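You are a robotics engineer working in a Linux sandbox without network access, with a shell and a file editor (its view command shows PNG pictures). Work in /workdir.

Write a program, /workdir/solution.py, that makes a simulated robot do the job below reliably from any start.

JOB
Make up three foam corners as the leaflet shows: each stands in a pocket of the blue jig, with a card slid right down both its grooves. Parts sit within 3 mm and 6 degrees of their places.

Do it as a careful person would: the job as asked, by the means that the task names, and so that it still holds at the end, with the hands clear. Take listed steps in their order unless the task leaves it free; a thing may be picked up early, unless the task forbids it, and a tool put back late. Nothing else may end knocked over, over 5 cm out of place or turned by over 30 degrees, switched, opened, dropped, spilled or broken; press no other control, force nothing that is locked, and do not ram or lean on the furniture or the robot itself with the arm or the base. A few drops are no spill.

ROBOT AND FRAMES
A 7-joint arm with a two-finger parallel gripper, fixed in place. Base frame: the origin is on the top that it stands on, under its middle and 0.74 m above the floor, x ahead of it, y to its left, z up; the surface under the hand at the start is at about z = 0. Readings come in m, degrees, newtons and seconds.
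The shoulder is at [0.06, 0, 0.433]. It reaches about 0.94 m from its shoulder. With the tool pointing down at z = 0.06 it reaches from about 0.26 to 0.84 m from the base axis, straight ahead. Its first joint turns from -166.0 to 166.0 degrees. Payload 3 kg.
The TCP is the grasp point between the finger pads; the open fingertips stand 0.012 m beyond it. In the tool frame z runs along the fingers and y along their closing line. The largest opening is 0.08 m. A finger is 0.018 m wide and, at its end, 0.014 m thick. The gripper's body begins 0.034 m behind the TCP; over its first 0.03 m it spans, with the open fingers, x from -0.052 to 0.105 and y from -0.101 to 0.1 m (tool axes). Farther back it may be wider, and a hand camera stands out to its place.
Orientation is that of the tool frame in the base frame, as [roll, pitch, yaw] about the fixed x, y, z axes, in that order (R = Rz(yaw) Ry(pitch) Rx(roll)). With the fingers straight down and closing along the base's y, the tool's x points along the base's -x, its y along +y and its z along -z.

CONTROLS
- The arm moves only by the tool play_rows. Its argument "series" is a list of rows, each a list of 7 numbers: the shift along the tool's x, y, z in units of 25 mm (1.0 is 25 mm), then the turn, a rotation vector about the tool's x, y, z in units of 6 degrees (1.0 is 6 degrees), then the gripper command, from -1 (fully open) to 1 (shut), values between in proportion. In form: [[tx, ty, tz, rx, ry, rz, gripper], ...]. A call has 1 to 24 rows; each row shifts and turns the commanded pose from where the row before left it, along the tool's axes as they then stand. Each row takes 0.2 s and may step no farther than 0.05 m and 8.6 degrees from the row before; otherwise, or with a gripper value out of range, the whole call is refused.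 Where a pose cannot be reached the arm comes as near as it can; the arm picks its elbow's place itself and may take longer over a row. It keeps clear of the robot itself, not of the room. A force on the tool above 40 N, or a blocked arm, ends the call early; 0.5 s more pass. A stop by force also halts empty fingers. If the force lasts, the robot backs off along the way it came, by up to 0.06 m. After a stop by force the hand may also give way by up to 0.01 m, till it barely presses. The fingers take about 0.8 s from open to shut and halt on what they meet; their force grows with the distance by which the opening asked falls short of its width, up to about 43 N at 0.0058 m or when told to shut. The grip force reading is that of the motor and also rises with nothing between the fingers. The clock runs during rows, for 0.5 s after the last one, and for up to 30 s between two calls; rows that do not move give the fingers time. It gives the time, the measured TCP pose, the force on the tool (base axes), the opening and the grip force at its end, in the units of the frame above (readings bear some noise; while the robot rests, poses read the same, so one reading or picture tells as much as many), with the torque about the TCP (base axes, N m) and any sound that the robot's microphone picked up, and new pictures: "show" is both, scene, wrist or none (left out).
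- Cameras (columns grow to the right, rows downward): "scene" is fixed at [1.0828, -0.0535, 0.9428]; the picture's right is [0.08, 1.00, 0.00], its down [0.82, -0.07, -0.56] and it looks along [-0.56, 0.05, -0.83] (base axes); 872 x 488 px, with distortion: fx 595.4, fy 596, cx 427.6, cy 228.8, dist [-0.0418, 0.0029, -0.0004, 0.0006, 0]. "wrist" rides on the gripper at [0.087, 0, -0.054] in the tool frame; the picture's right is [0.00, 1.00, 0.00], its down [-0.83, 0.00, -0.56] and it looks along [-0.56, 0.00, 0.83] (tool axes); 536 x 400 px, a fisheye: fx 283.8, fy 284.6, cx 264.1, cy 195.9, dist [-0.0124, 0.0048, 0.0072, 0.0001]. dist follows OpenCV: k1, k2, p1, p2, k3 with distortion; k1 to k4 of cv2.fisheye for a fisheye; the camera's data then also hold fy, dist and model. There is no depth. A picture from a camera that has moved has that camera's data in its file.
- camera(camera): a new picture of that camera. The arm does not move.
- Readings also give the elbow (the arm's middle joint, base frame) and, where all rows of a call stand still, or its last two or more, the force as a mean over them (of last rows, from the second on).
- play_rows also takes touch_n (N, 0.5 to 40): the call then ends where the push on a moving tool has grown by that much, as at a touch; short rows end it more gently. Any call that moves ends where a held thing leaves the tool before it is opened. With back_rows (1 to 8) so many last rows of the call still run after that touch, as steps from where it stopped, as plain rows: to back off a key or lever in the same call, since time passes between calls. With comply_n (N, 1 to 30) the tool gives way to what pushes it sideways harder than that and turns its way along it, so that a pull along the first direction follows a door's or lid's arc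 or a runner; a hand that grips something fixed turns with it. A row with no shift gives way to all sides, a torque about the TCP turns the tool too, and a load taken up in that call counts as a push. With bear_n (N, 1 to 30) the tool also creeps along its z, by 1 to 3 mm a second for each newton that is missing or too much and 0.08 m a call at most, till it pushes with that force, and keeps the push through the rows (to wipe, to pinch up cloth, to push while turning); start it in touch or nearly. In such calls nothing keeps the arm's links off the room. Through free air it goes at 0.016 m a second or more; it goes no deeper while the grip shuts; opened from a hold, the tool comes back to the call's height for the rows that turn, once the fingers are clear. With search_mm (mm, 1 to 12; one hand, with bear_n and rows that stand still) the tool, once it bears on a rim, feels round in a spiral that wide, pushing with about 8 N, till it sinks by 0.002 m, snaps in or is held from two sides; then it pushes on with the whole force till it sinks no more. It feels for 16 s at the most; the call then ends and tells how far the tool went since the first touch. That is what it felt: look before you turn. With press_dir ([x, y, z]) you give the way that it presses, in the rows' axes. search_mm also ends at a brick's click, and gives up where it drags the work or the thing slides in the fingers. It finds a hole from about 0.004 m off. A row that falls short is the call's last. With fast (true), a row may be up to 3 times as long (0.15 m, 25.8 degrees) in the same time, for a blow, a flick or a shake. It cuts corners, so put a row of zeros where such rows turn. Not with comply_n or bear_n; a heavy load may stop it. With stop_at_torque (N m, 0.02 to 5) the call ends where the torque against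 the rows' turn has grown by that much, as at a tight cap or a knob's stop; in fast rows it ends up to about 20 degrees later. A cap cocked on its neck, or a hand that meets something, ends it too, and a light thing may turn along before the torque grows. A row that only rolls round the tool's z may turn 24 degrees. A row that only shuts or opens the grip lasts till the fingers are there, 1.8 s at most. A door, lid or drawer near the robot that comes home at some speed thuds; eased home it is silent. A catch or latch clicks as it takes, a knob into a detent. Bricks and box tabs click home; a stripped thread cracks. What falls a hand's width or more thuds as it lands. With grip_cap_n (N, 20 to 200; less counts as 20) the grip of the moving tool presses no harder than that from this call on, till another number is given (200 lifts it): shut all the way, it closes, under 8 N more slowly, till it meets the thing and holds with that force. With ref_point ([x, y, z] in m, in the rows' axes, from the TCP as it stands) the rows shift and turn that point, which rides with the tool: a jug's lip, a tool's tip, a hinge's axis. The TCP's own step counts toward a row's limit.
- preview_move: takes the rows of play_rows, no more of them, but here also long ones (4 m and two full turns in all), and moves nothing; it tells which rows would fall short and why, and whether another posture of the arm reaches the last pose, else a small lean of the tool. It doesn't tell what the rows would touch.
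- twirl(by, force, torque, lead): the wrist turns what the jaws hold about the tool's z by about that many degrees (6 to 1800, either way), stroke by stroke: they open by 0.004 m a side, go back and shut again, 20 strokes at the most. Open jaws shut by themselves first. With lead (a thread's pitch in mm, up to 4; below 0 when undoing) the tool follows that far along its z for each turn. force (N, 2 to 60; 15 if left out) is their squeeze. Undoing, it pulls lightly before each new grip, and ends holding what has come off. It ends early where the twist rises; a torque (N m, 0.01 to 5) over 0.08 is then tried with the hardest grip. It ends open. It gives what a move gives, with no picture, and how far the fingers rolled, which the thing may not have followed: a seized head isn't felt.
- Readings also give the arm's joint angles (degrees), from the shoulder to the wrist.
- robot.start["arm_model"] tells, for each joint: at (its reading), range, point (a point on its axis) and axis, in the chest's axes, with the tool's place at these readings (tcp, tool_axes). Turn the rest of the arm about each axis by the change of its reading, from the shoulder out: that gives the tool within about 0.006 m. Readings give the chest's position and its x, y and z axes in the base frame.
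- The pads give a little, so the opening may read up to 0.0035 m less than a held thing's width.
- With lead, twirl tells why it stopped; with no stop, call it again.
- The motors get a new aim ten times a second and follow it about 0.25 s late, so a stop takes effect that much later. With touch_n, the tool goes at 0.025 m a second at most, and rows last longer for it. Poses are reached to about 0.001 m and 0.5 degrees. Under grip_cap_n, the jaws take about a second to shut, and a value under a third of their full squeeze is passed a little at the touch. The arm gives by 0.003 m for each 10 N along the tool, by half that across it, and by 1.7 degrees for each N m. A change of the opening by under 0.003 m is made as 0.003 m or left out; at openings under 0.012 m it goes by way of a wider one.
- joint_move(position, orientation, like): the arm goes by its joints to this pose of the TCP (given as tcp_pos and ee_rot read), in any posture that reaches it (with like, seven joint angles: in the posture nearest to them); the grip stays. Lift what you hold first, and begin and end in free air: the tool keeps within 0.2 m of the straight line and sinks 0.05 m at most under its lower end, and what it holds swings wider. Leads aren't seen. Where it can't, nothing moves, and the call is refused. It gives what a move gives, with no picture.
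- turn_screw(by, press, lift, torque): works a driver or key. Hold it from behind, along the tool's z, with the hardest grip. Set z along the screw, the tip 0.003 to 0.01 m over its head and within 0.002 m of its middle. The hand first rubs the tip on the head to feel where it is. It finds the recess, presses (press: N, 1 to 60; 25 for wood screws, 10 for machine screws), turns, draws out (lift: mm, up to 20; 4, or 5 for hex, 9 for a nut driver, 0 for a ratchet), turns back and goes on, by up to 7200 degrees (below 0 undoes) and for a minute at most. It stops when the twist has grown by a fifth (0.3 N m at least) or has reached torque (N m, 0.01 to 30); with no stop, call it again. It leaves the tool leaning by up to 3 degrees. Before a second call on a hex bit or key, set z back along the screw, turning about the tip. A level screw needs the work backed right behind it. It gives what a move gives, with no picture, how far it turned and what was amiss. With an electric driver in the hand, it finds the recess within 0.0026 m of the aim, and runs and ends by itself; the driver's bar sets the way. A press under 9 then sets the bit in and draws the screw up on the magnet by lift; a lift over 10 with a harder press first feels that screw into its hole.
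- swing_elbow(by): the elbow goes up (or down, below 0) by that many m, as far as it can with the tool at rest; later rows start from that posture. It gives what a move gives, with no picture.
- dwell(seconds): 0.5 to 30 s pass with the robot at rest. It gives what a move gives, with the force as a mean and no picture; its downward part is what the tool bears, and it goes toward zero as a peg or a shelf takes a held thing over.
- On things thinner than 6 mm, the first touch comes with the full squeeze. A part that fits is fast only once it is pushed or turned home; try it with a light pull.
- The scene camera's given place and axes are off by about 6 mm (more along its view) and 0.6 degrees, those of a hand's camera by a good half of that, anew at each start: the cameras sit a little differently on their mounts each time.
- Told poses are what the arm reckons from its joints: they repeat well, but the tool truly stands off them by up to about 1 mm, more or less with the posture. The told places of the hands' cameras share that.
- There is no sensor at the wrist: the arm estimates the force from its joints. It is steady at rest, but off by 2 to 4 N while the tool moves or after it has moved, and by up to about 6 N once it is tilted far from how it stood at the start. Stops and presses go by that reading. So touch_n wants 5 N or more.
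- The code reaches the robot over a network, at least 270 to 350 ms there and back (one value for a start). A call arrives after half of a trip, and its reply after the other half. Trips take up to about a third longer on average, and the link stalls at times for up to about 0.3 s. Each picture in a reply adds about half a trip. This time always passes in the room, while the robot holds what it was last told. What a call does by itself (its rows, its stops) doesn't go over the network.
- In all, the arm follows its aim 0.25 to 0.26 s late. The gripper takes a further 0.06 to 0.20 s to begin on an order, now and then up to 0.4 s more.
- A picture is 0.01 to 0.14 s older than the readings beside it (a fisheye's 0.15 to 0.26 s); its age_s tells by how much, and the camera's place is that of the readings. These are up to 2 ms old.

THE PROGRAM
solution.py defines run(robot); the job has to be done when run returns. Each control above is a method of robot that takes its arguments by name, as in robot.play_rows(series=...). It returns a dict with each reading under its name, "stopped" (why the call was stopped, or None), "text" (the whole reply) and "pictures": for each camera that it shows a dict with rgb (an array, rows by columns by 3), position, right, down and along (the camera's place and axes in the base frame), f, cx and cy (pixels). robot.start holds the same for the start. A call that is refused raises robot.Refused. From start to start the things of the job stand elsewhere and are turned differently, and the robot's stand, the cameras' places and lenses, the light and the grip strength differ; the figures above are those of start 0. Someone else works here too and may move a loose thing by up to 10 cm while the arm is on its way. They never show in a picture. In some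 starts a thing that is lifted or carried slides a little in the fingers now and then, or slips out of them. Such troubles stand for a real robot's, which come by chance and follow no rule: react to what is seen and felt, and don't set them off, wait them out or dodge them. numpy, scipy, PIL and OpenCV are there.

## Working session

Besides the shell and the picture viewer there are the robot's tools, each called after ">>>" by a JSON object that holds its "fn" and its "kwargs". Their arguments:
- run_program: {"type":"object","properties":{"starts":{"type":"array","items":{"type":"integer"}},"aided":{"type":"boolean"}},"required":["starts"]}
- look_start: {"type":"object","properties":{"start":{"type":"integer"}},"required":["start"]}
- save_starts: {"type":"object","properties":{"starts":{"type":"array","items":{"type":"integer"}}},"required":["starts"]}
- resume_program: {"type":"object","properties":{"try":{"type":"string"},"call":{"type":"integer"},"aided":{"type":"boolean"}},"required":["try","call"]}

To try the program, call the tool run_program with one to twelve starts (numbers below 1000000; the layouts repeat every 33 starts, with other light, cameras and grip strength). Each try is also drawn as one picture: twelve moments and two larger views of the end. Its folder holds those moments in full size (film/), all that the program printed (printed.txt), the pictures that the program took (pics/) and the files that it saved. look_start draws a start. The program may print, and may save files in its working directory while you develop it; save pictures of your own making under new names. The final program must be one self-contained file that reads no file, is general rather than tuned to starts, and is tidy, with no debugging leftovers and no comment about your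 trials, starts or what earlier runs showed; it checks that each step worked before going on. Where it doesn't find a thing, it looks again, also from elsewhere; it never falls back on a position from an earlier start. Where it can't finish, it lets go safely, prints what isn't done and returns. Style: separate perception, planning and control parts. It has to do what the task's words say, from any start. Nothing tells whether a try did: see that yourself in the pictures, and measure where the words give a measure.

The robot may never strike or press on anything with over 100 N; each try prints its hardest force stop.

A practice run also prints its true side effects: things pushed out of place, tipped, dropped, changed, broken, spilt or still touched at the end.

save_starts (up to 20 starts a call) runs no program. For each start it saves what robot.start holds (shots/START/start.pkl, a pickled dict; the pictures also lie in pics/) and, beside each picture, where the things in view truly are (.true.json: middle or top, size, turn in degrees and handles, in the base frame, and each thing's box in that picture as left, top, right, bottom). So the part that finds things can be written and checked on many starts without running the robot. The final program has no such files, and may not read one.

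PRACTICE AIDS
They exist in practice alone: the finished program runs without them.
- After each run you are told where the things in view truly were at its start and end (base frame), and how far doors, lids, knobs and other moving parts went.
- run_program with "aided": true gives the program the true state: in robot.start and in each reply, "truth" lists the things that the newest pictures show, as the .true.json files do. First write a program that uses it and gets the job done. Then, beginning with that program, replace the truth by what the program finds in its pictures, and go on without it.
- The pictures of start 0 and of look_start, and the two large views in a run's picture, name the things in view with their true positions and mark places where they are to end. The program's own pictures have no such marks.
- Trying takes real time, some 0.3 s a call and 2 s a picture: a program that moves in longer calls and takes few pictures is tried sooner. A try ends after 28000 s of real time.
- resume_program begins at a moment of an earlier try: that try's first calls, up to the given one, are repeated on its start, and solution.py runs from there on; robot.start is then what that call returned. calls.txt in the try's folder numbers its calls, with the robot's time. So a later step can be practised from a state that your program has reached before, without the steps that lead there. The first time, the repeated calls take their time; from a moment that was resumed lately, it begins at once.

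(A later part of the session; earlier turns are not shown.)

```bash
cd /workdir; wc -l src/*.py; cat dev/build.sh; cat src/a_head.py; cat src/g_job.py
```

```text
   244 src/a_head.py
   235 src/b_view.py
   280 src/c_find.py
   126 src/c_stray.py
   346 src/d_plan.py
   164 src/d_stray.py
   124 src/e_control.py
   298 src/f_scout.py
   508 src/g_job.py
  2325 total
#!/bin/bash
cd /workdir
if [ "$1" = final ]; then cat src/*.py > solution.py; else cat src/*.py dev/debug.py > solution.py; fi
python3 -c "import ast;ast.parse(open('/workdir/solution.py').read())" && wc -l solution.py
"""Make up three foam corners: stand each in a pocket of the jig and slide a card down both grooves.

The file has five parts: the shapes of the things, perception, planning, control, and the job's steps.
Lengths are in metres, angles in degrees, and a pose is a 4 x 4 matrix in the base frame.
"""
import contextlib
import itertools

import cv2
import numpy as np
from scipy.ndimage import gaussian_filter
from scipy.optimize import least_squares
from scipy.spatial.transform import Rotation
from scipy.stats import siegelslopes

MM, FAR = 0.001, 0.04
UP = np.array([0.0, 0.0, 1.0])


class Trouble(Exception):
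    """A step of the job could not be done."""


# ======================================================================================
# Poses and shapes
# ======================================================================================

def turn(axis, degrees):
    return Rotation.from_rotvec(np.radians(degrees) * np.asarray(axis, float)).as_matrix()


def make_pose(position=(0, 0, 0), axes=np.eye(3)):
    pose = np.eye(4)
    pose[:3, :3], pose[:3, 3] = axes, position
    return pose


def level_pose(x, y, z, yaw=0.0):
    return make_pose((x, y, z), turn(UP, yaw))


def inverse(pose):
    return make_pose(-pose[:3, :3].T @ pose[:3, 3], pose[:3, :3].T)


def transform(pose, points):
    return np.asarray(points) @ pose[:3, :3].T + pose[:3, 3]


def turn_about(point, axis, degrees):
    return make_pose(point, turn(axis, degrees)) @ make_pose(-point)


def shifted(pose, offset):
    return make_pose(pose[:3, 3] + offset, pose[:3, :3])


def step_pose(step):
    """The pose of a step [x, y, z, rotation vector in degrees]."""
    return make_pose(step[:3], Rotation.from_rotvec(step[3:], degrees=True).as_matrix())


def step_between(first, second):
    """The step, in the axes of the first pose, that leads to the second."""
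    change = inverse(first) @ second
    return np.r_[change[:3, 3], Rotation.from_matrix(change[:3, :3]).as_rotvec(degrees=True)]


def apart(first, second):
    """Distance and angle between two poses."""
    step = step_between(first, second)
    return np.linalg.norm(step[:3]), np.linalg.norm(step[3:])


def yaw_of(pose):
    return np.degrees(np.arctan2(pose[1, 0] - pose[0, 1], pose[0, 0] + pose[1, 1]))


def angle_between(first, second):
    return np.degrees(np.arctan2(np.linalg.norm(np.cross(first, second)), np.dot(first, second)))


def tilt_of(pose):
    return angle_between(pose[:3, 2], UP)


def lean_of(tool):
    return angle_between(tool[:3, 2], -UP)


def unit(vectors):
    return vectors / np.linalg.norm(vectors, axis=-1, keepdims=True)


def prism(outline, low, high):
    """An upright convex prism from measures in millimetres, its outline made anticlockwise."""
    outline = np.array(outline, float) * MM
    following = np.roll(outline, -1, axis=0)
    if np.sum(outline[:, 0] * following[:, 1] - outline[:, 1] * following[:, 0]) < 0:
        outline = outline[::-1]
    return outline, low * MM, high * MM


def box(x0, x1, y0, y1, z0, z1):
    return prism([(x0, y0), (x1, y0), (x1, y1), (x0, y1)], z0, z1)


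class Solid:
    """A rigid shape made of prisms, with points along its outer edges and over its faces."""

    def __init__(self, prisms, colours=None, edge_gap=3 * MM, skin_gap=8 * MM):
        self.prisms = prisms
        self.hulls = [self._planes(*p) for p in prisms]
        self.corners = np.array([[*xy, z] for outline, *levels in prisms for xy in outline for z in levels])
        self.size = np.ptp(self.corners, axis=0)
        self.middle = self.corners.min(axis=0) + self.size / 2
        self.edge_points, self.edge_ways, self.edge_faces = self._edges(np.broadcast_to(edge_gap, len(prisms)))
        self.skin, self.skin_normals, owners = self._skin(skin_gap)
        self.skin_colours = np.array(colours or [""] * len(prisms))[owners]

    @staticmethod
    def _planes(outline, low, high):
        sides = np.roll(outline, -1, axis=0) - outline
        normals = unit(np.c_[sides[:, 1], -sides[:, 0], np.zeros(len(sides))])
        return np.vstack([normals, UP, -UP]), np.r_[(normals[:, :2] * outline).sum(axis=1), high, -low]

    def _edges(self, gaps):
        found = []
        for (outline, low, high), (normals, _), gap in zip(self.prisms, self.hulls, gaps):
            for i, (a, b) in enumerate(zip(outline, np.roll(outline, -1, axis=0))):
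                for start, end, other in (([*a, high], [*b, high], UP), ([*a, low], [*b, low], -UP),
                                          ([*a, low], [*a, high], normals[(i - 1) % len(outline)])):
                    span = np.subtract(end, start)
                    count = max(1, round(np.linalg.norm(span) / gap))
                    found += [(start + span * (k + 0.5) / count, unit(span), normals[i], other)
                              for k in range(count)]
        points, ways, first, second = (np.array(column) for column in zip(*found))
        free = np.ones(len(points), bool)
        for one, other in ((first, second), (second, first)):
            free &= self.distance(points + 0.3 * MM * one - 0.1 * MM * other) > 0
        return points[free], ways[free], np.stack([first, second], axis=1)[free]

    def _skin(self, gap):
        def spread(length):
            count = max(1, round(length / gap))
            return (np.arange(count) + 0.5) / count * length

        found = []
        for owner, ((outline, low, high), (normals, limits)) in enumerate(zip(self.prisms, self.hulls)):
            for a, b, normal in zip(outline, np.roll(outline, -1, axis=0), normals):
                found += [([*(a + unit(b - a) * s), low + h], normal, owner)
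                          for s in spread(np.linalg.norm(b - a)) for h in spread(high - low)]
            axes = np.array([unit(outline[1] - outline[0]), -normals[0, :2]])
            flat = outline @ axes.T
            for offset in itertools.product(*(spread(size) for size in np.ptp(flat, axis=0))):
                xy = (flat.min(axis=0) + offset) @ axes
                if np.all(normals[:-2, :2] @ xy < limits[:-2]):
                    found += [([*xy, high], UP, owner), ([*xy, low], -UP, owner)]
        points, normals, owners = (np.array(column) for column in zip(*found))
        free = self.distance(points + 0.3 * MM * normals) > 0
        return points[free], normals[free], owners[free]

    def distance(self, points):
        """How far points lie outside the shape (below 0 inside)."""
        return np.min([(points @ normals.T - limits).max(axis=1) for normals, limits in self.hulls], axis=0)

    def nearest(self, points):
        """How near the nearest of some points comes to the shape, but FAR at the most."""
        near = np.all(np.abs(points - self.middle) < self.size / 2 + FAR, axis=1)
        return self.distance(points[near]).min(initial=FAR)

    def hides(self, points, eye, margin=-0.05 * MM):
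        """Which points the shape, grown by the margin, hides from the eye."""
        hidden = np.zeros(len(points), bool)
        sight = eye - points
        for normals, limits in self.hulls:
            rate = sight @ normals.T
            rate[np.abs(rate) < 1e-12] = 1e-12
            crossing = (limits + margin - points @ normals.T) / rate
            enter = np.where(rate < 0, crossing, 0).max(axis=1)
            leave = np.where(rate > 0, crossing, 1).min(axis=1)
            hidden |= np.maximum(enter, 0) < np.minimum(leave, 1)
        return hidden


def foam_shape():
    """Origin under the middle; wall 0 runs along x at +y, wall 1 along y at -x."""
    def from_apex(outline, low, high):
        return prism([(u - 45, 45 - v) for u, v in outline], low, high)

    def block(u0, u1, v0, v1, low, high):
        return from_apex([(u0, v0), (u1, v0), (u1, v1), (u0, v1)], low, high)

    wall_and_lip = [(0, 90, 0, 20, 0, 100), (84, 90, 20, 24.8, 18, 92), (76, 90, 24.8, 29.5, 18, 92)]
    prisms = [block(*b) for b in wall_and_lip] + [block(*b[2:4], *b[:2], *b[4:]) for b in wall_and_lip]
    prisms += [block(20, 30, 20, 30, 18, 92), block(24.8, 36, 24.8, 36, 18, 92),
               from_apex([(0, 0), (90, 0), (90, 29.5), (29.5, 90), (0, 90)], 0, 18)]
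    return Solid(prisms, ["white"] * len(prisms))


def jig_shape():
    prisms = [box(-172.5, 172.5, -60, 60, 0, 14)]
    along, across = unit(np.array([1.0, 1.0])), unit(np.array([1.0, -1.0]))
    for x in (-113, 0, 113):
        bar = [np.array([x, 0]) + along * a + across * b
               for a, b in ((-30.5, 27.4), (30.5, 27.4), (30.5, 34.4), (-30.5, 34.4))]
        prisms += [box(x - 50.7, x - 43.7, -44.3, 42.7, 14, 30), box(x - 42.7, x + 44.3, 43.7, 50.7, 14, 30),
                   prism(bar, 14, 26)]
    return Solid(prisms, ["blue"] + ["wood"] * 9, edge_gap=4 * MM)


def stand_shape():
    prisms = [box(-85, 85, -85, 85, 0, 6)]
    for x, y in itertools.product((-42, 42), (-55, 0, 55)):
        prisms += [box(x - 19, x + 19, y + side * 1.4, y + side * 8.4, 6, 24) for side in (-1, 1)]
    return Solid(prisms, ["wood"] * len(prisms), edge_gap=[3 * MM] + [12 * MM] * (len(prisms) - 1))


def finger_shape(side):
    """One finger in the tool's frame, with the jaws shut."""
    return Solid([box(-9, 9, 0, side * 14, -10, 12), box(-10, 10, side * 4, side * 20, -20, -10),
                  box(-11, 11, side * 8, side * 27, -36, -20)], edge_gap=5 * MM)


FOAM = foam_shape()
JIG = jig_shape()
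STAND = stand_shape()
CARD = Solid([box(-25.5, 25.5, -1, 1, 0, 82)], ["kraft"])
LEAFLET, LEANING = Solid([box(-210, 210, 0, 2, 0, 300)], ["pale"], 6 * MM, 20 * MM), turn([1, 0, 0], -30)
LEAFLET_BERTH = Solid([box(-230, 230, -18, 120, 0, 320)], edge_gap=0.04, skin_gap=0.2)
FINGERS = {side: finger_shape(side) for side in (-1, 1)}
PALM = Solid([box(-21, 21, -101, 101, -60, -34), box(-32, 32, -103, 103, -125, -60)], edge_gap=8 * MM)
HAND_FITTINGS = Solid([box(-52, -20, -20, 20, -95, -50), box(72, 116, -20, 20, -90, -42),
                       box(30, 75, -10, 10, -112, -62), box(-55, 55, -55, 55, -270, -125)], edge_gap=8 * MM)

FOAM_HEIGHT, CARD_HEIGHT, CARD_WIDTH = 100 * MM, 82 * MM, 51 * MM
WALL, WALL_AND_LIP, LIP_BEGINS, FINGERTIP, RAIL_HEIGHT = np.array([20, 29.5, 76, 12, 18]) * MM
APEX_FOOT, WALL_WAYS = np.array([-45, 45, 0]) * MM, np.array([[1.0, 0, 0], [0, -1.0, 0]])
APEX = unit(APEX_FOOT)
CARD_TIP, CARD_SHOULDER, CARD_HEEL = np.array([[25.5, 0, 3.5], [25.5, 0, 82], [-24.5, 0, 82]]) * MM
POCKETS = [level_pose((x + 3.1) * MM, -3.1 * MM, 14 * MM) for x in (-113, 0, 113)]
GROOVES = [level_pose(12 * MM, 22.6 * MM, 18 * MM), level_pose(-22.6 * MM, -12 * MM, 18 * MM, 90)]
SLOTS = [level_pose(x * MM, y * MM, 6 * MM) for x, y in itertools.product((-42, 42), (-55, 0, 55))]



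# ======================================================================================
# The job
# ======================================================================================

SETBACKS, STEPS, STRAY_MOVES, TUMBLED = 6, 30, 8, 35
OVER_NEIGHBOURS, OVER_FENCES, LOW_CARRY = 112 * MM, 24 * MM, 58 * MM
CARD_HOVER, CARD_LIFT, CARD_RELEASE = 0.115, 0.178, 0.129
FIRM_CARD, ONE_CARD = 1.05 * MM, 2.5 * MM
LEAST_OPENING = {FOAM: 10 * MM, CARD: 0.35 * MM, STAND: 6 * MM}


class Job:
    """The steps of the job. Each checks its outcome and raises Trouble where that isn't right."""

    def __init__(self, robot):
        self.reach, self.world = Reach(robot.start), World()
        self.arm = Arm(robot, self.reach, self.world.obstacles)
        self.eyes = Eyes(self.arm, robot.start)
        self.scout = Scout(self.arm, self.reach, self.eyes, self.world)
        self.held = self.in_hand = self.as_pinched = None

    def insist(self, step, *arguments):
        """Repeat a step till it has nothing left to do, from a safe height after a setback; gives whether it got so far."""
        setbacks = 0
        for _ in range(STEPS):
            try:
                if not step(*arguments):
                    return True
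            except Trouble as trouble:
                print(f"Setback: {trouble}.")
                self.withdraw()
                setbacks += 1
                if setbacks == SETBACKS:
                    break
        return False

    def withdraw(self):
        if not self.holds():
            if self.held in (FOAM, CARD):
                self.world.lose(self.held, self.arm.tool @ self.in_hand)
            self.held = None
        try:
            if self.arm.aim[2, 3] < TRAVEL_HEIGHT:
                self.arm.move(shifted(self.arm.aim, 0.04 * UP), stride=10 * MM)
            self.arm.travel(self.reach.kept_out(at_height(self.arm.aim, max(self.arm.aim[2, 3], CARRY_HEIGHT))))
        except Trouble:
            self.arm.straighten()

    # ---- Holding

    def holds(self):
        return self.held is not None and self.arm.opening > LEAST_OPENING[self.held]

    def take(self, solid, in_hand):
        self.arm.pinch(CARD_SQUEEZE if solid is CARD else FOAM_SQUEEZE)
        self.held, self.in_hand, self.as_pinched = solid, in_hand, in_hand

    def look_with_load(self):
        """A view from the hand, and the held thing as it shows there."""
        view = self.eyes.wrist()
        if not self.holds():
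            raise Trouble("the fingers hold nothing")
        if self.held is FOAM:
            pose = fit_held_corner(view, view.tool @ self.in_hand)
        else:
            pose = fit_held_card(view, view.tool @ self.as_pinched)
        if pose is not None:
            self.in_hand = inverse(view.tool) @ pose
        return view, [(self.held, view.tool @ self.in_hand)]

    def tool_for(self, pose, height=0.0):
        """The pose of the tool that puts the held thing at a height above a pose."""
        return shifted(pose, height * UP) @ inverse(self.in_hand)

    def either_way_round(self, place):
        """A place for the held card, turned the way round that suits the wrist."""
        return max((place @ level_pose(0, 0, 0, flip) for flip in (0, 180)),
                   key=lambda pose: self.reach.roll_spare(self.tool_for(pose)))

    def release(self):
        self.arm.open({FOAM: FOAM_OPENING, CARD: 10 * MM, STAND: RAIL_OPENING}[self.held])
        self.held = None
        self.arm.move(backed_off(self.arm.aim, 0.045), stride=20 * MM)

    def empty_hand(self):
        if self.held is FOAM:
            self.rest_corner()
        elif self.held is CARD:
            self.return_card()

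    # ---- Pushing

    def back_up(self, start):
        """Lift the fingers off what they have pushed; gives how far they have come over the table."""
        self.arm.move(self.reach.within(shifted(self.arm.aim, 0.02 * UP)), stride=10 * MM)
< truncated lines 357-454 >
...f.arm.tool @ self.in_hand)
        self.release()

    def seat_corner(self, pocket):
        """Bring the held corner down into a pocket, looking at both on the way, and let it go there."""
        world = self.world

        def line_up(height, doubt):
            self.arm.move(self.tool_for(world.seat(pocket), height))
            view, load = self.look_with_load()
            if not can_seat(self.reach, self.tool_for(world.seat(pocket)), world.things()):
                raise Trouble("the corner has swung in the fingers")
            jig = self.scout.confirm(view, JIG, world.jig, doubts(doubt, 1, 0.2, 1), load, POSSIBLE)
            world.jig = world.jig if jig is None else jig
            return jig is not None

        if not any(line_up(height, 3) for height in (self.carry_corner(world.seat(pocket)), OVER_NEIGHBOURS)):
            self.rest_corner()
            self.scout.find_jig()
            raise Trouble("the jig wasn't where it had been")
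        line_up(OVER_FENCES, 1)
        self.arm.move(self.tool_for(world.seat(pocket), OVER_FENCES - 2 * MM))
        self.arm.feel(self.tool_for(world.seat(pocket), -0.5 * MM))
        foam = self.look_with_load()[1][0][1]
        if (foam - world.seat(pocket))[2, 3] > 4 * MM:
            raise Trouble("the corner doesn't go down into its pocket")
        world.seated[pocket] = foam
        self.release()

    def fetch_corner(self, pocket):
        """Do the next thing that brings a corner to an empty pocket."""
        seat = self.world.seat(pocket)
        if self.held is not FOAM:
            self.empty_hand()
            self.pick_corner(seat)
        elif can_seat(self.reach, self.tool_for(seat), self.world.things()):
            self.seat_corner(pocket)
        else:
            self.rest_corner()

    def centre_corner(self, pocket):
        """Slide a corner to the middle of its pocket by one of its walls, whose card the pinch takes along."""
        world = self.world
        foam, seat = world.seated[pocket], world.seat(pocket)
        grasp = plan_grasp(self.reach, foam, seat, [thing for thing in world.things(foam) if thing[0] is not CARD])
        if grasp is None or grasp.skew:
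            raise Trouble("the corner can't be gripped in its pocket")
        self.grip_corner(foam, grasp)
        inward = -GROOVES[grasp.wall][:3, 1] * MM * ((pocket, grasp.wall) in world.faced)
        self.arm.feel(self.tool_for(seat @ make_pose(inward)))
        world.seated[pocket] = seat
        self.release()

    # ---- The stand

    def confirm_stand(self, view, load=()):
        stand = self.scout.confirm(view, STAND, self.world.stand, doubts(3, 0.5, 0.1, 2), load, 0.63)
        if stand is None:
            self.scout.find_stand([self.world.stand])
            raise Trouble("the card stand wasn't where it had been")
        self.world.stand = stand

    def slide_stand(self, offset):
        """Move the stand by what the fingers hold of it."""
        start = self.arm.tool
        try:
            self.arm.move(shifted(self.arm.aim, offset), stride=8 * MM)
        finally:
            self.world.stand = shifted(self.world.stand, (self.arm.tool - start)[:3, 3] * [1, 1, 0])

    def put_stand_back(self):
        """Slide the empty stand back to its place by a slot's rails; gives whether it was out of place."""
        world = self.world
        if world.stocked:
            return False
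        self.confirm_stand(self.scout.look_at(world.stand, height=TRAVEL_HEIGHT))
        way_back = (world.stand_home - world.stand)[:3, 3] * [1, 1, 0]
        if np.linalg.norm(way_back) < 0.012:
            return False
        for part in (1, 0.75, 0.5):
            tool = plan_rail_grasp(self.reach, world.stand, part * way_back, world.apart_from_stand())
            if tool is not None:
                break
        else:
            raise Trouble("the hand has no room to slide the card stand back")
        self.arm.open(RAIL_OPENING)
        self.arm.travel(backed_off(tool, 0.03))
        if self.arm.feel(tool) > 3 * MM:
            raise Trouble("the fingers met something on the way to the card stand")
        self.take(STAND, np.eye(4))
        try:
            if not self.holds():
                raise Trouble("the fingers missed the card stand's rails")
            self.slide_stand(part * way_back)
        finally:
            self.release()
        return True

    # ---- Cards

    def pinch_card(self, in_hand):
        self.take(CARD, in_hand)
        if self.arm.opening > ONE_CARD:
            self.release()
            raise Trouble("the fingers closed on more than one card")

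    def pick_card(self):
        """Take the next card from the stand, first drawing the stand out by it if the one after needs room."""
        world = self.world
        if not world.stocked:
            raise Trouble("no card is left in the stand")
        slots = plan_card_order(self.reach, world.stand, world.stocked, world.jig, world.strays)
        corners = [thing for thing in world.things() if thing[0] is FOAM]
        self.arm.open(CARD_OPENING)
        tool = plan_card_grasp(self.reach, world.stand @ SLOTS[slots[0]], corners)[0]
        self.arm.travel(self.reach.kept_out(at_height(tool, TRAVEL_HEIGHT)))
        self.confirm_stand(self.eyes.wrist())
        tool, in_hand = plan_card_grasp(self.reach, world.stand @ SLOTS[slots[0]], corners)
        self.arm.move(backed_off(tool, 0.035))
        if self.arm.feel(tool) > 3 * MM:
            raise Trouble("the fingers met something on the way to the card")
        self.pinch_card(in_hand)
        if not self.holds():
            world.stocked.remove(slots[0])
            raise Trouble("the fingers found no card in the slot")
        self.slide_stand(plan_stand_shift(self.reach, world.stand, slots[:2], world.edge, world.apart_from_stand()))
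        self.draw_card(slots[0])

    def check_card(self):
        """The pads close further on a card that has slid towards their tips."""
        if self.arm.opening < FIRM_CARD:
            raise Trouble("the card has slid in the fingers")

    def draw_card(self, slot):
        """Lift the pinched card out of its slot; one that slides in the fingers at once is set back into it."""
        world, pinched_at = self.world, self.arm.aim
        world.stocked.remove(slot)
        self.arm.move(shifted(pinched_at, 0.025 * UP), stride=10 * MM)
        if self.holds() and self.arm.opening < FIRM_CARD and self.arm.feel(pinched_at) < RAIL_HEIGHT + 2 * MM:
            world.stocked.add(slot)
            self.release()
            raise Trouble("the card has slid in the fingers")
        self.check_card()
        room = np.clip(inside_edge(world.edge, self.arm.aim) - 0.1, 0, 0.025)
        clear = shifted(self.arm.aim, room * away_from_robot(self.reach, world.stand))
        self.arm.move(clear, at_height(clear, CARD_LIFT if world.stocked else CARD_HOVER), stride=25 * MM)
        self.check_card()

    def scoop_card(self, card, way, in_hand):
        """Raise a stray card's free end with one pad, pinch it by its faces and lift it."""
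        self.arm.open(SCOOP_OPENING)
        self.arm.travel(way[0])
        if self.arm.feel(way[1]) > 3 * MM:
            raise Trouble("the fingers met something on the way to the stray card")
        self.arm.move(*way[2:], stride=6 * MM)
        self.pinch_card(in_hand)
        if not self.holds():
            self.release()
            raise Trouble("the fingers missed the stray card")
        self.world.forget(card)
        self.arm.move(backed_off(self.arm.aim, 0.025), stride=10 * MM)
        self.arm.move(self.reach.within(self.reach.kept_out(at_height(self.arm.aim, CARD_LIFT))), stride=25 * MM)

    def nudge_card(self, card):
        """Drag or shove a stray card towards where it can be taken; gives where it should lie then, or None."""
        edge, things = self.world.edge, self.world.things(card)
        if drag := plan_drag(self.reach, card, edge, things):
            return shifted(card, self.press_and_drag(*drag))
        if shove := plan_shove(self.reach, card, edge, things):
            return shifted(card, self.shove(*shove))
        return None

    def retrieve_card(self, place):
        """Bring a card that has gone astray near a place back to the stand; gives whether that worked."""
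        world = self.world
        for _ in range(STRAY_MOVES):
            card = self.scout.find_astray(CARD, place)
            if card is None:
                return False
            if slots := [slot for slot in world.empty_slots() if stands_at(card, world.stand @ SLOTS[slot])]:
                world.stocked.add(slots[0])
                world.forget(card)
                return True
            for way, in_hand in scoops(self.reach, card, world.edge, world.things(card)):
                if self.arm.reaches(way[1]):
                    self.scoop_card(card, way, in_hand)
                    self.return_card()
                    return True
            place = self.nudge_card(card)
            if place is None:
                return False
            world.lose(CARD, place)
        return False

    def restock(self):
        """Retrieve a card from where one was lost; once the stand is empty, look for it everywhere else too."""
        world = self.world
        for place in world.places_to_search(CARD)[:1 if world.stocked else None]:
            if self.retrieve_card(place):
                return

    def return_card(self):
        """Stand the held card in an empty slot. A touch on the slot's rail first tells how far the card juts out."""
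        world = self.world
        slot = plan_card_order(self.reach, world.stand, world.empty_slots(), world.jig, world.strays)[0]

        def tool_for(height, aside=0.0):
            return self.tool_for(self.either_way_round(world.stand @ SLOTS[slot] @ make_pose((0, aside, 0))), height)

        self.in_hand = self.as_pinched
        self.arm.travel(tool_for(0.11), CARRY_HEIGHT)
        self.confirm_stand(self.eyes.wrist(), [(CARD, self.arm.tool @ self.in_hand)])
        self.arm.move(tool_for(RAIL_HEIGHT + 0.022, 5 * MM))
        self.arm.feel(tool_for(RAIL_HEIGHT - 0.015, 5 * MM), 2 * MM)
        jut = (self.arm.tool - tool_for(RAIL_HEIGHT, 5 * MM))[2, 3]
        self.in_hand = self.as_pinched = self.as_pinched @ make_pose(-jut * UP)
        self.arm.move(tool_for(RAIL_HEIGHT + 5 * MM, 5 * MM))
        self.look_with_load()
        for aside in (0, 0.7, -0.7, 1.4, -1.4, 2.1, -2.1):
            self.arm.move(tool_for(RAIL_HEIGHT + 5 * MM, aside * MM))
            if self.arm.feel(tool_for(2 * MM, aside * MM), 2 * MM) < 8 * MM:
                world.stocked.add(slot)
                return self.release()
        raise Trouble("the card doesn't go into its slot")

    def face_wall(self, pocket, groove):
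        """Fetch a card and slide it down a groove, lined up by eye; where it catches, try a little to either side."""
        world = self.world
        if world.astray(CARD):
            self.restock()
        self.pick_card()
        way = inverse(world.seated[pocket]) @ self.either_way_round(world.seated[pocket] @ GROOVES[groove])

        def tool_for(height, off_wall=0.0, along=0.0):
            offset = make_pose(GROOVES[groove][:3, :3] @ [along, -off_wall, 0])
            return self.tool_for(world.seated[pocket] @ offset @ way, height)

        def line_up(height):
            self.arm.move(tool_for(height, 2 * MM))
            view, load = self.look_with_load()
            self.check_card()
            foam = self.scout.confirm(view, FOAM, world.seated[pocket], doubts(3, 1, 0.4, 2), load)
            if foam is None:
                raise Trouble("the corner wasn't where it had been")
            world.seated[pocket] = foam

        self.arm.travel(tool_for(0.108, 2 * MM), CARRY_HEIGHT)
        line_up(0.108)
        for along in (0, 2 * MM, -2 * MM):
            line_up(0.089)
            self.arm.move(tool_for(0.086, 2 * MM, along))
            if self.arm.feel(tool_for(0.077, 2 * MM, along), 2 * MM) < 3 * MM:
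                self.arm.move(tool_for(0.077, 0, along))
                if (self.arm.feel(tool_for(0.065, 0, along), 1.5 * MM) < 3 * MM
                        and self.arm.feel(at_height(tool_for(0.0, 0, along), CARD_RELEASE), 5 * MM) < 3 * MM):
                    world.faced.add((pocket, groove))
                    return self.release()
            self.arm.move(tool_for(0.086, 0, along), stride=10 * MM)
        raise Trouble("the card doesn't go into its groove")

    def press_card(self, pocket, groove, proud):
        """Push a card that stands proud right down with the shut fingertips."""
        card = self.world.seated[pocket] @ GROOVES[groove]
        tool = plan_card_grasp(self.reach, card, [])[0]
        top = card[2, 3] + CARD_HEIGHT + FINGERTIP
        self.arm.open(0.0)
        self.arm.travel(at_height(tool, top + proud + 0.01))
        if self.arm.feel(at_height(tool, top), 2 * MM, 15) > 2 * HEIGHT_TOLERANCE:
            self.world.faced.remove((pocket, groove))
            self.world.lose(CARD, card)
            raise Trouble("the card is stuck in its groove")
        self.arm.move(backed_off(self.arm.aim, 0.03))

    # ---- The whole

    def advance(self, pocket):
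        """Do the next thing that a pocket needs; gives whether it needed anything."""
        world = self.world
        if pocket not in world.seated:
            self.fetch_corner(pocket)
            return True
        self.empty_hand()
        offset, prouds = self.scout.inspect(pocket)
        highest = max(prouds, key=prouds.get, default=None)
        empty = [groove for groove in range(len(GROOVES)) if groove not in prouds]
        if np.linalg.norm(offset[:2]) > PLACE_TOLERANCE or abs(offset[5]) > TURN_TOLERANCE:
            self.centre_corner(pocket)
        elif prouds and prouds[highest] > HEIGHT_TOLERANCE:
            self.press_card(pocket, highest, prouds[highest])
        elif empty:
            self.face_wall(pocket, empty[0])
        else:
            return False
        return True

    def work(self):
        """Make up the corners one after another and tidy up, then go over it all again; gives what isn't done."""
        if not self.insist(self.scout.survey):
            return ["the jig and the card stand weren't both found, so no corner is made up"]
        for _ in range(2):
            undone = [f"the corner in pocket {pocket + 1} isn't made up"
                      for pocket in range(len(POCKETS)) if not self.insist(self.advance, pocket)]
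            if not self.insist(self.empty_hand):
                undone.append("the hand still holds a part")
            elif not self.insist(self.put_stand_back):
                undone.append("the card stand isn't back in its place")
        return undone


def run(robot):
    job = Job(robot)
    undone = job.work()
    job.withdraw()
    print("Not done: " + "; ".join(undone) + "." if undone else "Done: three corners are made up.")
```

```bash
cd /workdir; sed -n 84,215p src/g_job.py
```

```text
        self.held = None
        self.arm.move(backed_off(self.arm.aim, 0.045), stride=20 * MM)

    def empty_hand(self):
        if self.held is FOAM:
            self.rest_corner()
        elif self.held is CARD:
            self.return_card()

    # ---- Pushing

    def back_up(self, start):
        """Lift the fingers off what they have pushed; gives how far they have come over the table."""
        self.arm.move(self.reach.within(shifted(self.arm.aim, 0.02 * UP)), stride=10 * MM)
        return (self.arm.aim - start)[:3, 3] * [1, 1, 0]

    def press_and_drag(self, start, goal, opening):
        self.arm.open(opening)
        self.arm.travel(shifted(start, 8 * MM * UP))
        self.arm.feel(shifted(start, -0.025 * UP), 3 * MM)
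        self.arm.drag(goal)
        self.arm.open(opening + 10 * MM * (opening == SADDLE_OPENING))
        return self.back_up(start)

    def shove(self, start, goal):
        self.arm.open(0.0)
        self.arm.travel(at_height(start, CARD_HOVER))
        if self.arm.feel(start, 5 * MM) < 3 * MM:
            self.arm.feel(goal, 5 * MM)
        return self.back_up(start)

    # ---- Corners

    def grip_corner(self, foam, grasp):
        """Pinch a corner's wall; gives where the corner stood."""
        self.arm.open(FOAM_OPENING)
        self.arm.travel(backed_off(foam @ grasp.tool, 0.05))
        seen = self.scout.confirm(self.eyes.wrist(), FOAM, foam, doubts(4, 2, 2, 3))
        if seen is None:
            self.world.lose(FOAM, foam)
            raise Trouble("the corner isn't where it was")
        self.arm.move(backed_off(seen @ grasp.tool, 0.035))
        if self.arm.feel(seen @ grasp.tool) > 3 * MM:
            raise Trouble("the fingers didn't get down to the corner")
        self.take(FOAM, grasp.held)
        return seen

    def choose_grasp(self, foam, seat):
        things = self.world.things(foam)
        if tilt_of(foam) < TUMBLED and (grasp := plan_grasp(self.reach, foam, seat, things)):
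            return grasp
        return next((grasp for grasp in END_GRASPS if tilt_of(foam) > 3 and grasp_fits(self.reach, grasp, foam, things)
                     and self.arm.reaches(foam @ grasp.tool)), None)

    def lift_corner(self, foam, grasp):
        """Grip a corner and lift it to the height for carrying; further where it has slid in the fingers."""
        self.world.vacated.append(self.grip_corner(foam, grasp))
        self.world.forget(foam)
        rise = max(LOW_CARRY - lowest(FOAM, self.arm.aim @ self.in_hand), 0.02)
        while rise > 4 * MM:
            self.arm.move(self.reach.within(shifted(self.arm.aim, rise * UP)), stride=10 * MM)
            self.look_with_load()
            rise = LOW_CARRY - lowest(FOAM, self.arm.aim @ self.in_hand)

    def tip_corner(self, way):
        self.arm.open(0.0)
        self.arm.travel(way[0])
        if self.arm.feel(way[1]) > 3 * MM:
            raise Trouble("the fingers met something on the way under the corner")
        self.arm.move(*way[2:], stride=6 * MM)
        self.arm.move(backed_off(self.arm.aim, 0.05), stride=20 * MM)

    def pick_corner(self, seat):
        """Lift the first loose corner that can be gripped, or tip one up that lies like a roof."""
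        world = self.world
        for foam in self.scout.find_corners():
            if grasp := self.choose_grasp(foam, seat):
                return self.lift_corner(foam, grasp)
            if lies_like_a_roof(foam):
                if (way := plan_tipping(self.reach, foam, world.edge, world.things(foam))) and self.arm.reaches(way[1]):
                    return self.tip_corner(way)
                if saddle := plan_saddle(self.reach, foam, world.edge, world.things(foam)):
                    return world.lose(FOAM, shifted(foam, self.press_and_drag(*saddle)))
        raise Trouble("no loose corner can be gripped")

    def carry_corner(self, place):
        """Take the held corner to above a place, low over the table as far as there is a way; gives how high above."""
        world, arm = self.world, self.arm
        height = LOW_CARRY - lowest(FOAM, place)
        goal, tumbled = self.tool_for(place, height), max(tilt_of(arm.aim @ self.in_hand), tilt_of(place)) > TUMBLED
        if world.astray(FOAM) == 1 + len(world.lying(FOAM)) and arm.aim[2, 3] < TRAVEL_HEIGHT and not tumbled:
            route = plan_low_route(self.reach, arm.aim, goal, self.in_hand, world.things())
            arm.move(*route, stride=25 * MM)
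            if route[-1] is goal:
                arm.raise_elbow()
                return height
        arm.travel(self.tool_for(place, OVER_NEIGHBOURS), SWING_HEIGHT if tumbled else CARRY_HEIGHT)
        return OVER_NEIGHBOURS

    def rest_corner(self):
        """Put the held corner down on a free place."""
        world = self.world
        places = resting_places(self.reach, self.arm.aim @ self.in_hand, self.in_hand,
                                [world.jig, *world.vacated], world.edge, world.things())
        place = next((place for place in itertools.islice(places, 40) if self.arm.reaches(self.tool_for(place))), None)
        if place is None:
            raise Trouble("there is no free place to put the corner on")
        self.carry_corner(place)
        self.arm.move(self.tool_for(place, 0.02))
        self.look_with_load()
        self.arm.feel(self.tool_for(place, -7 * MM), 2 * MM)
        world.note(FOAM, self.arm.tool @ self.in_hand)
        self.release()

    def seat_corner(self, pocket):
        """Bring the held corner down into a pocket, looking at both on the way, and let it go there."""
        world = self.world

        def line_up(height, doubt):
            self.arm.move(self.tool_for(world.seat(pocket), height))
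            view, load = self.look_with_load()
            if not can_seat(self.reach, self.tool_for(world.seat(pocket)), world.things()):
                raise Trouble("the corner has swung in the fingers")
            jig = self.scout.confirm(view, JIG, world.jig, doubts(doubt, 1, 0.2, 1), load, POSSIBLE)
            world.jig = world.jig if jig is None else jig
            return jig is not None

        if not any(line_up(height, 3) for height in (self.carry_corner(world.seat(pocket)), OVER_NEIGHBOURS)):
            self.rest_corner()
            self.scout.find_jig()
            raise Trouble("the jig wasn't where it had been")
        line_up(OVER_FENCES, 1)
```

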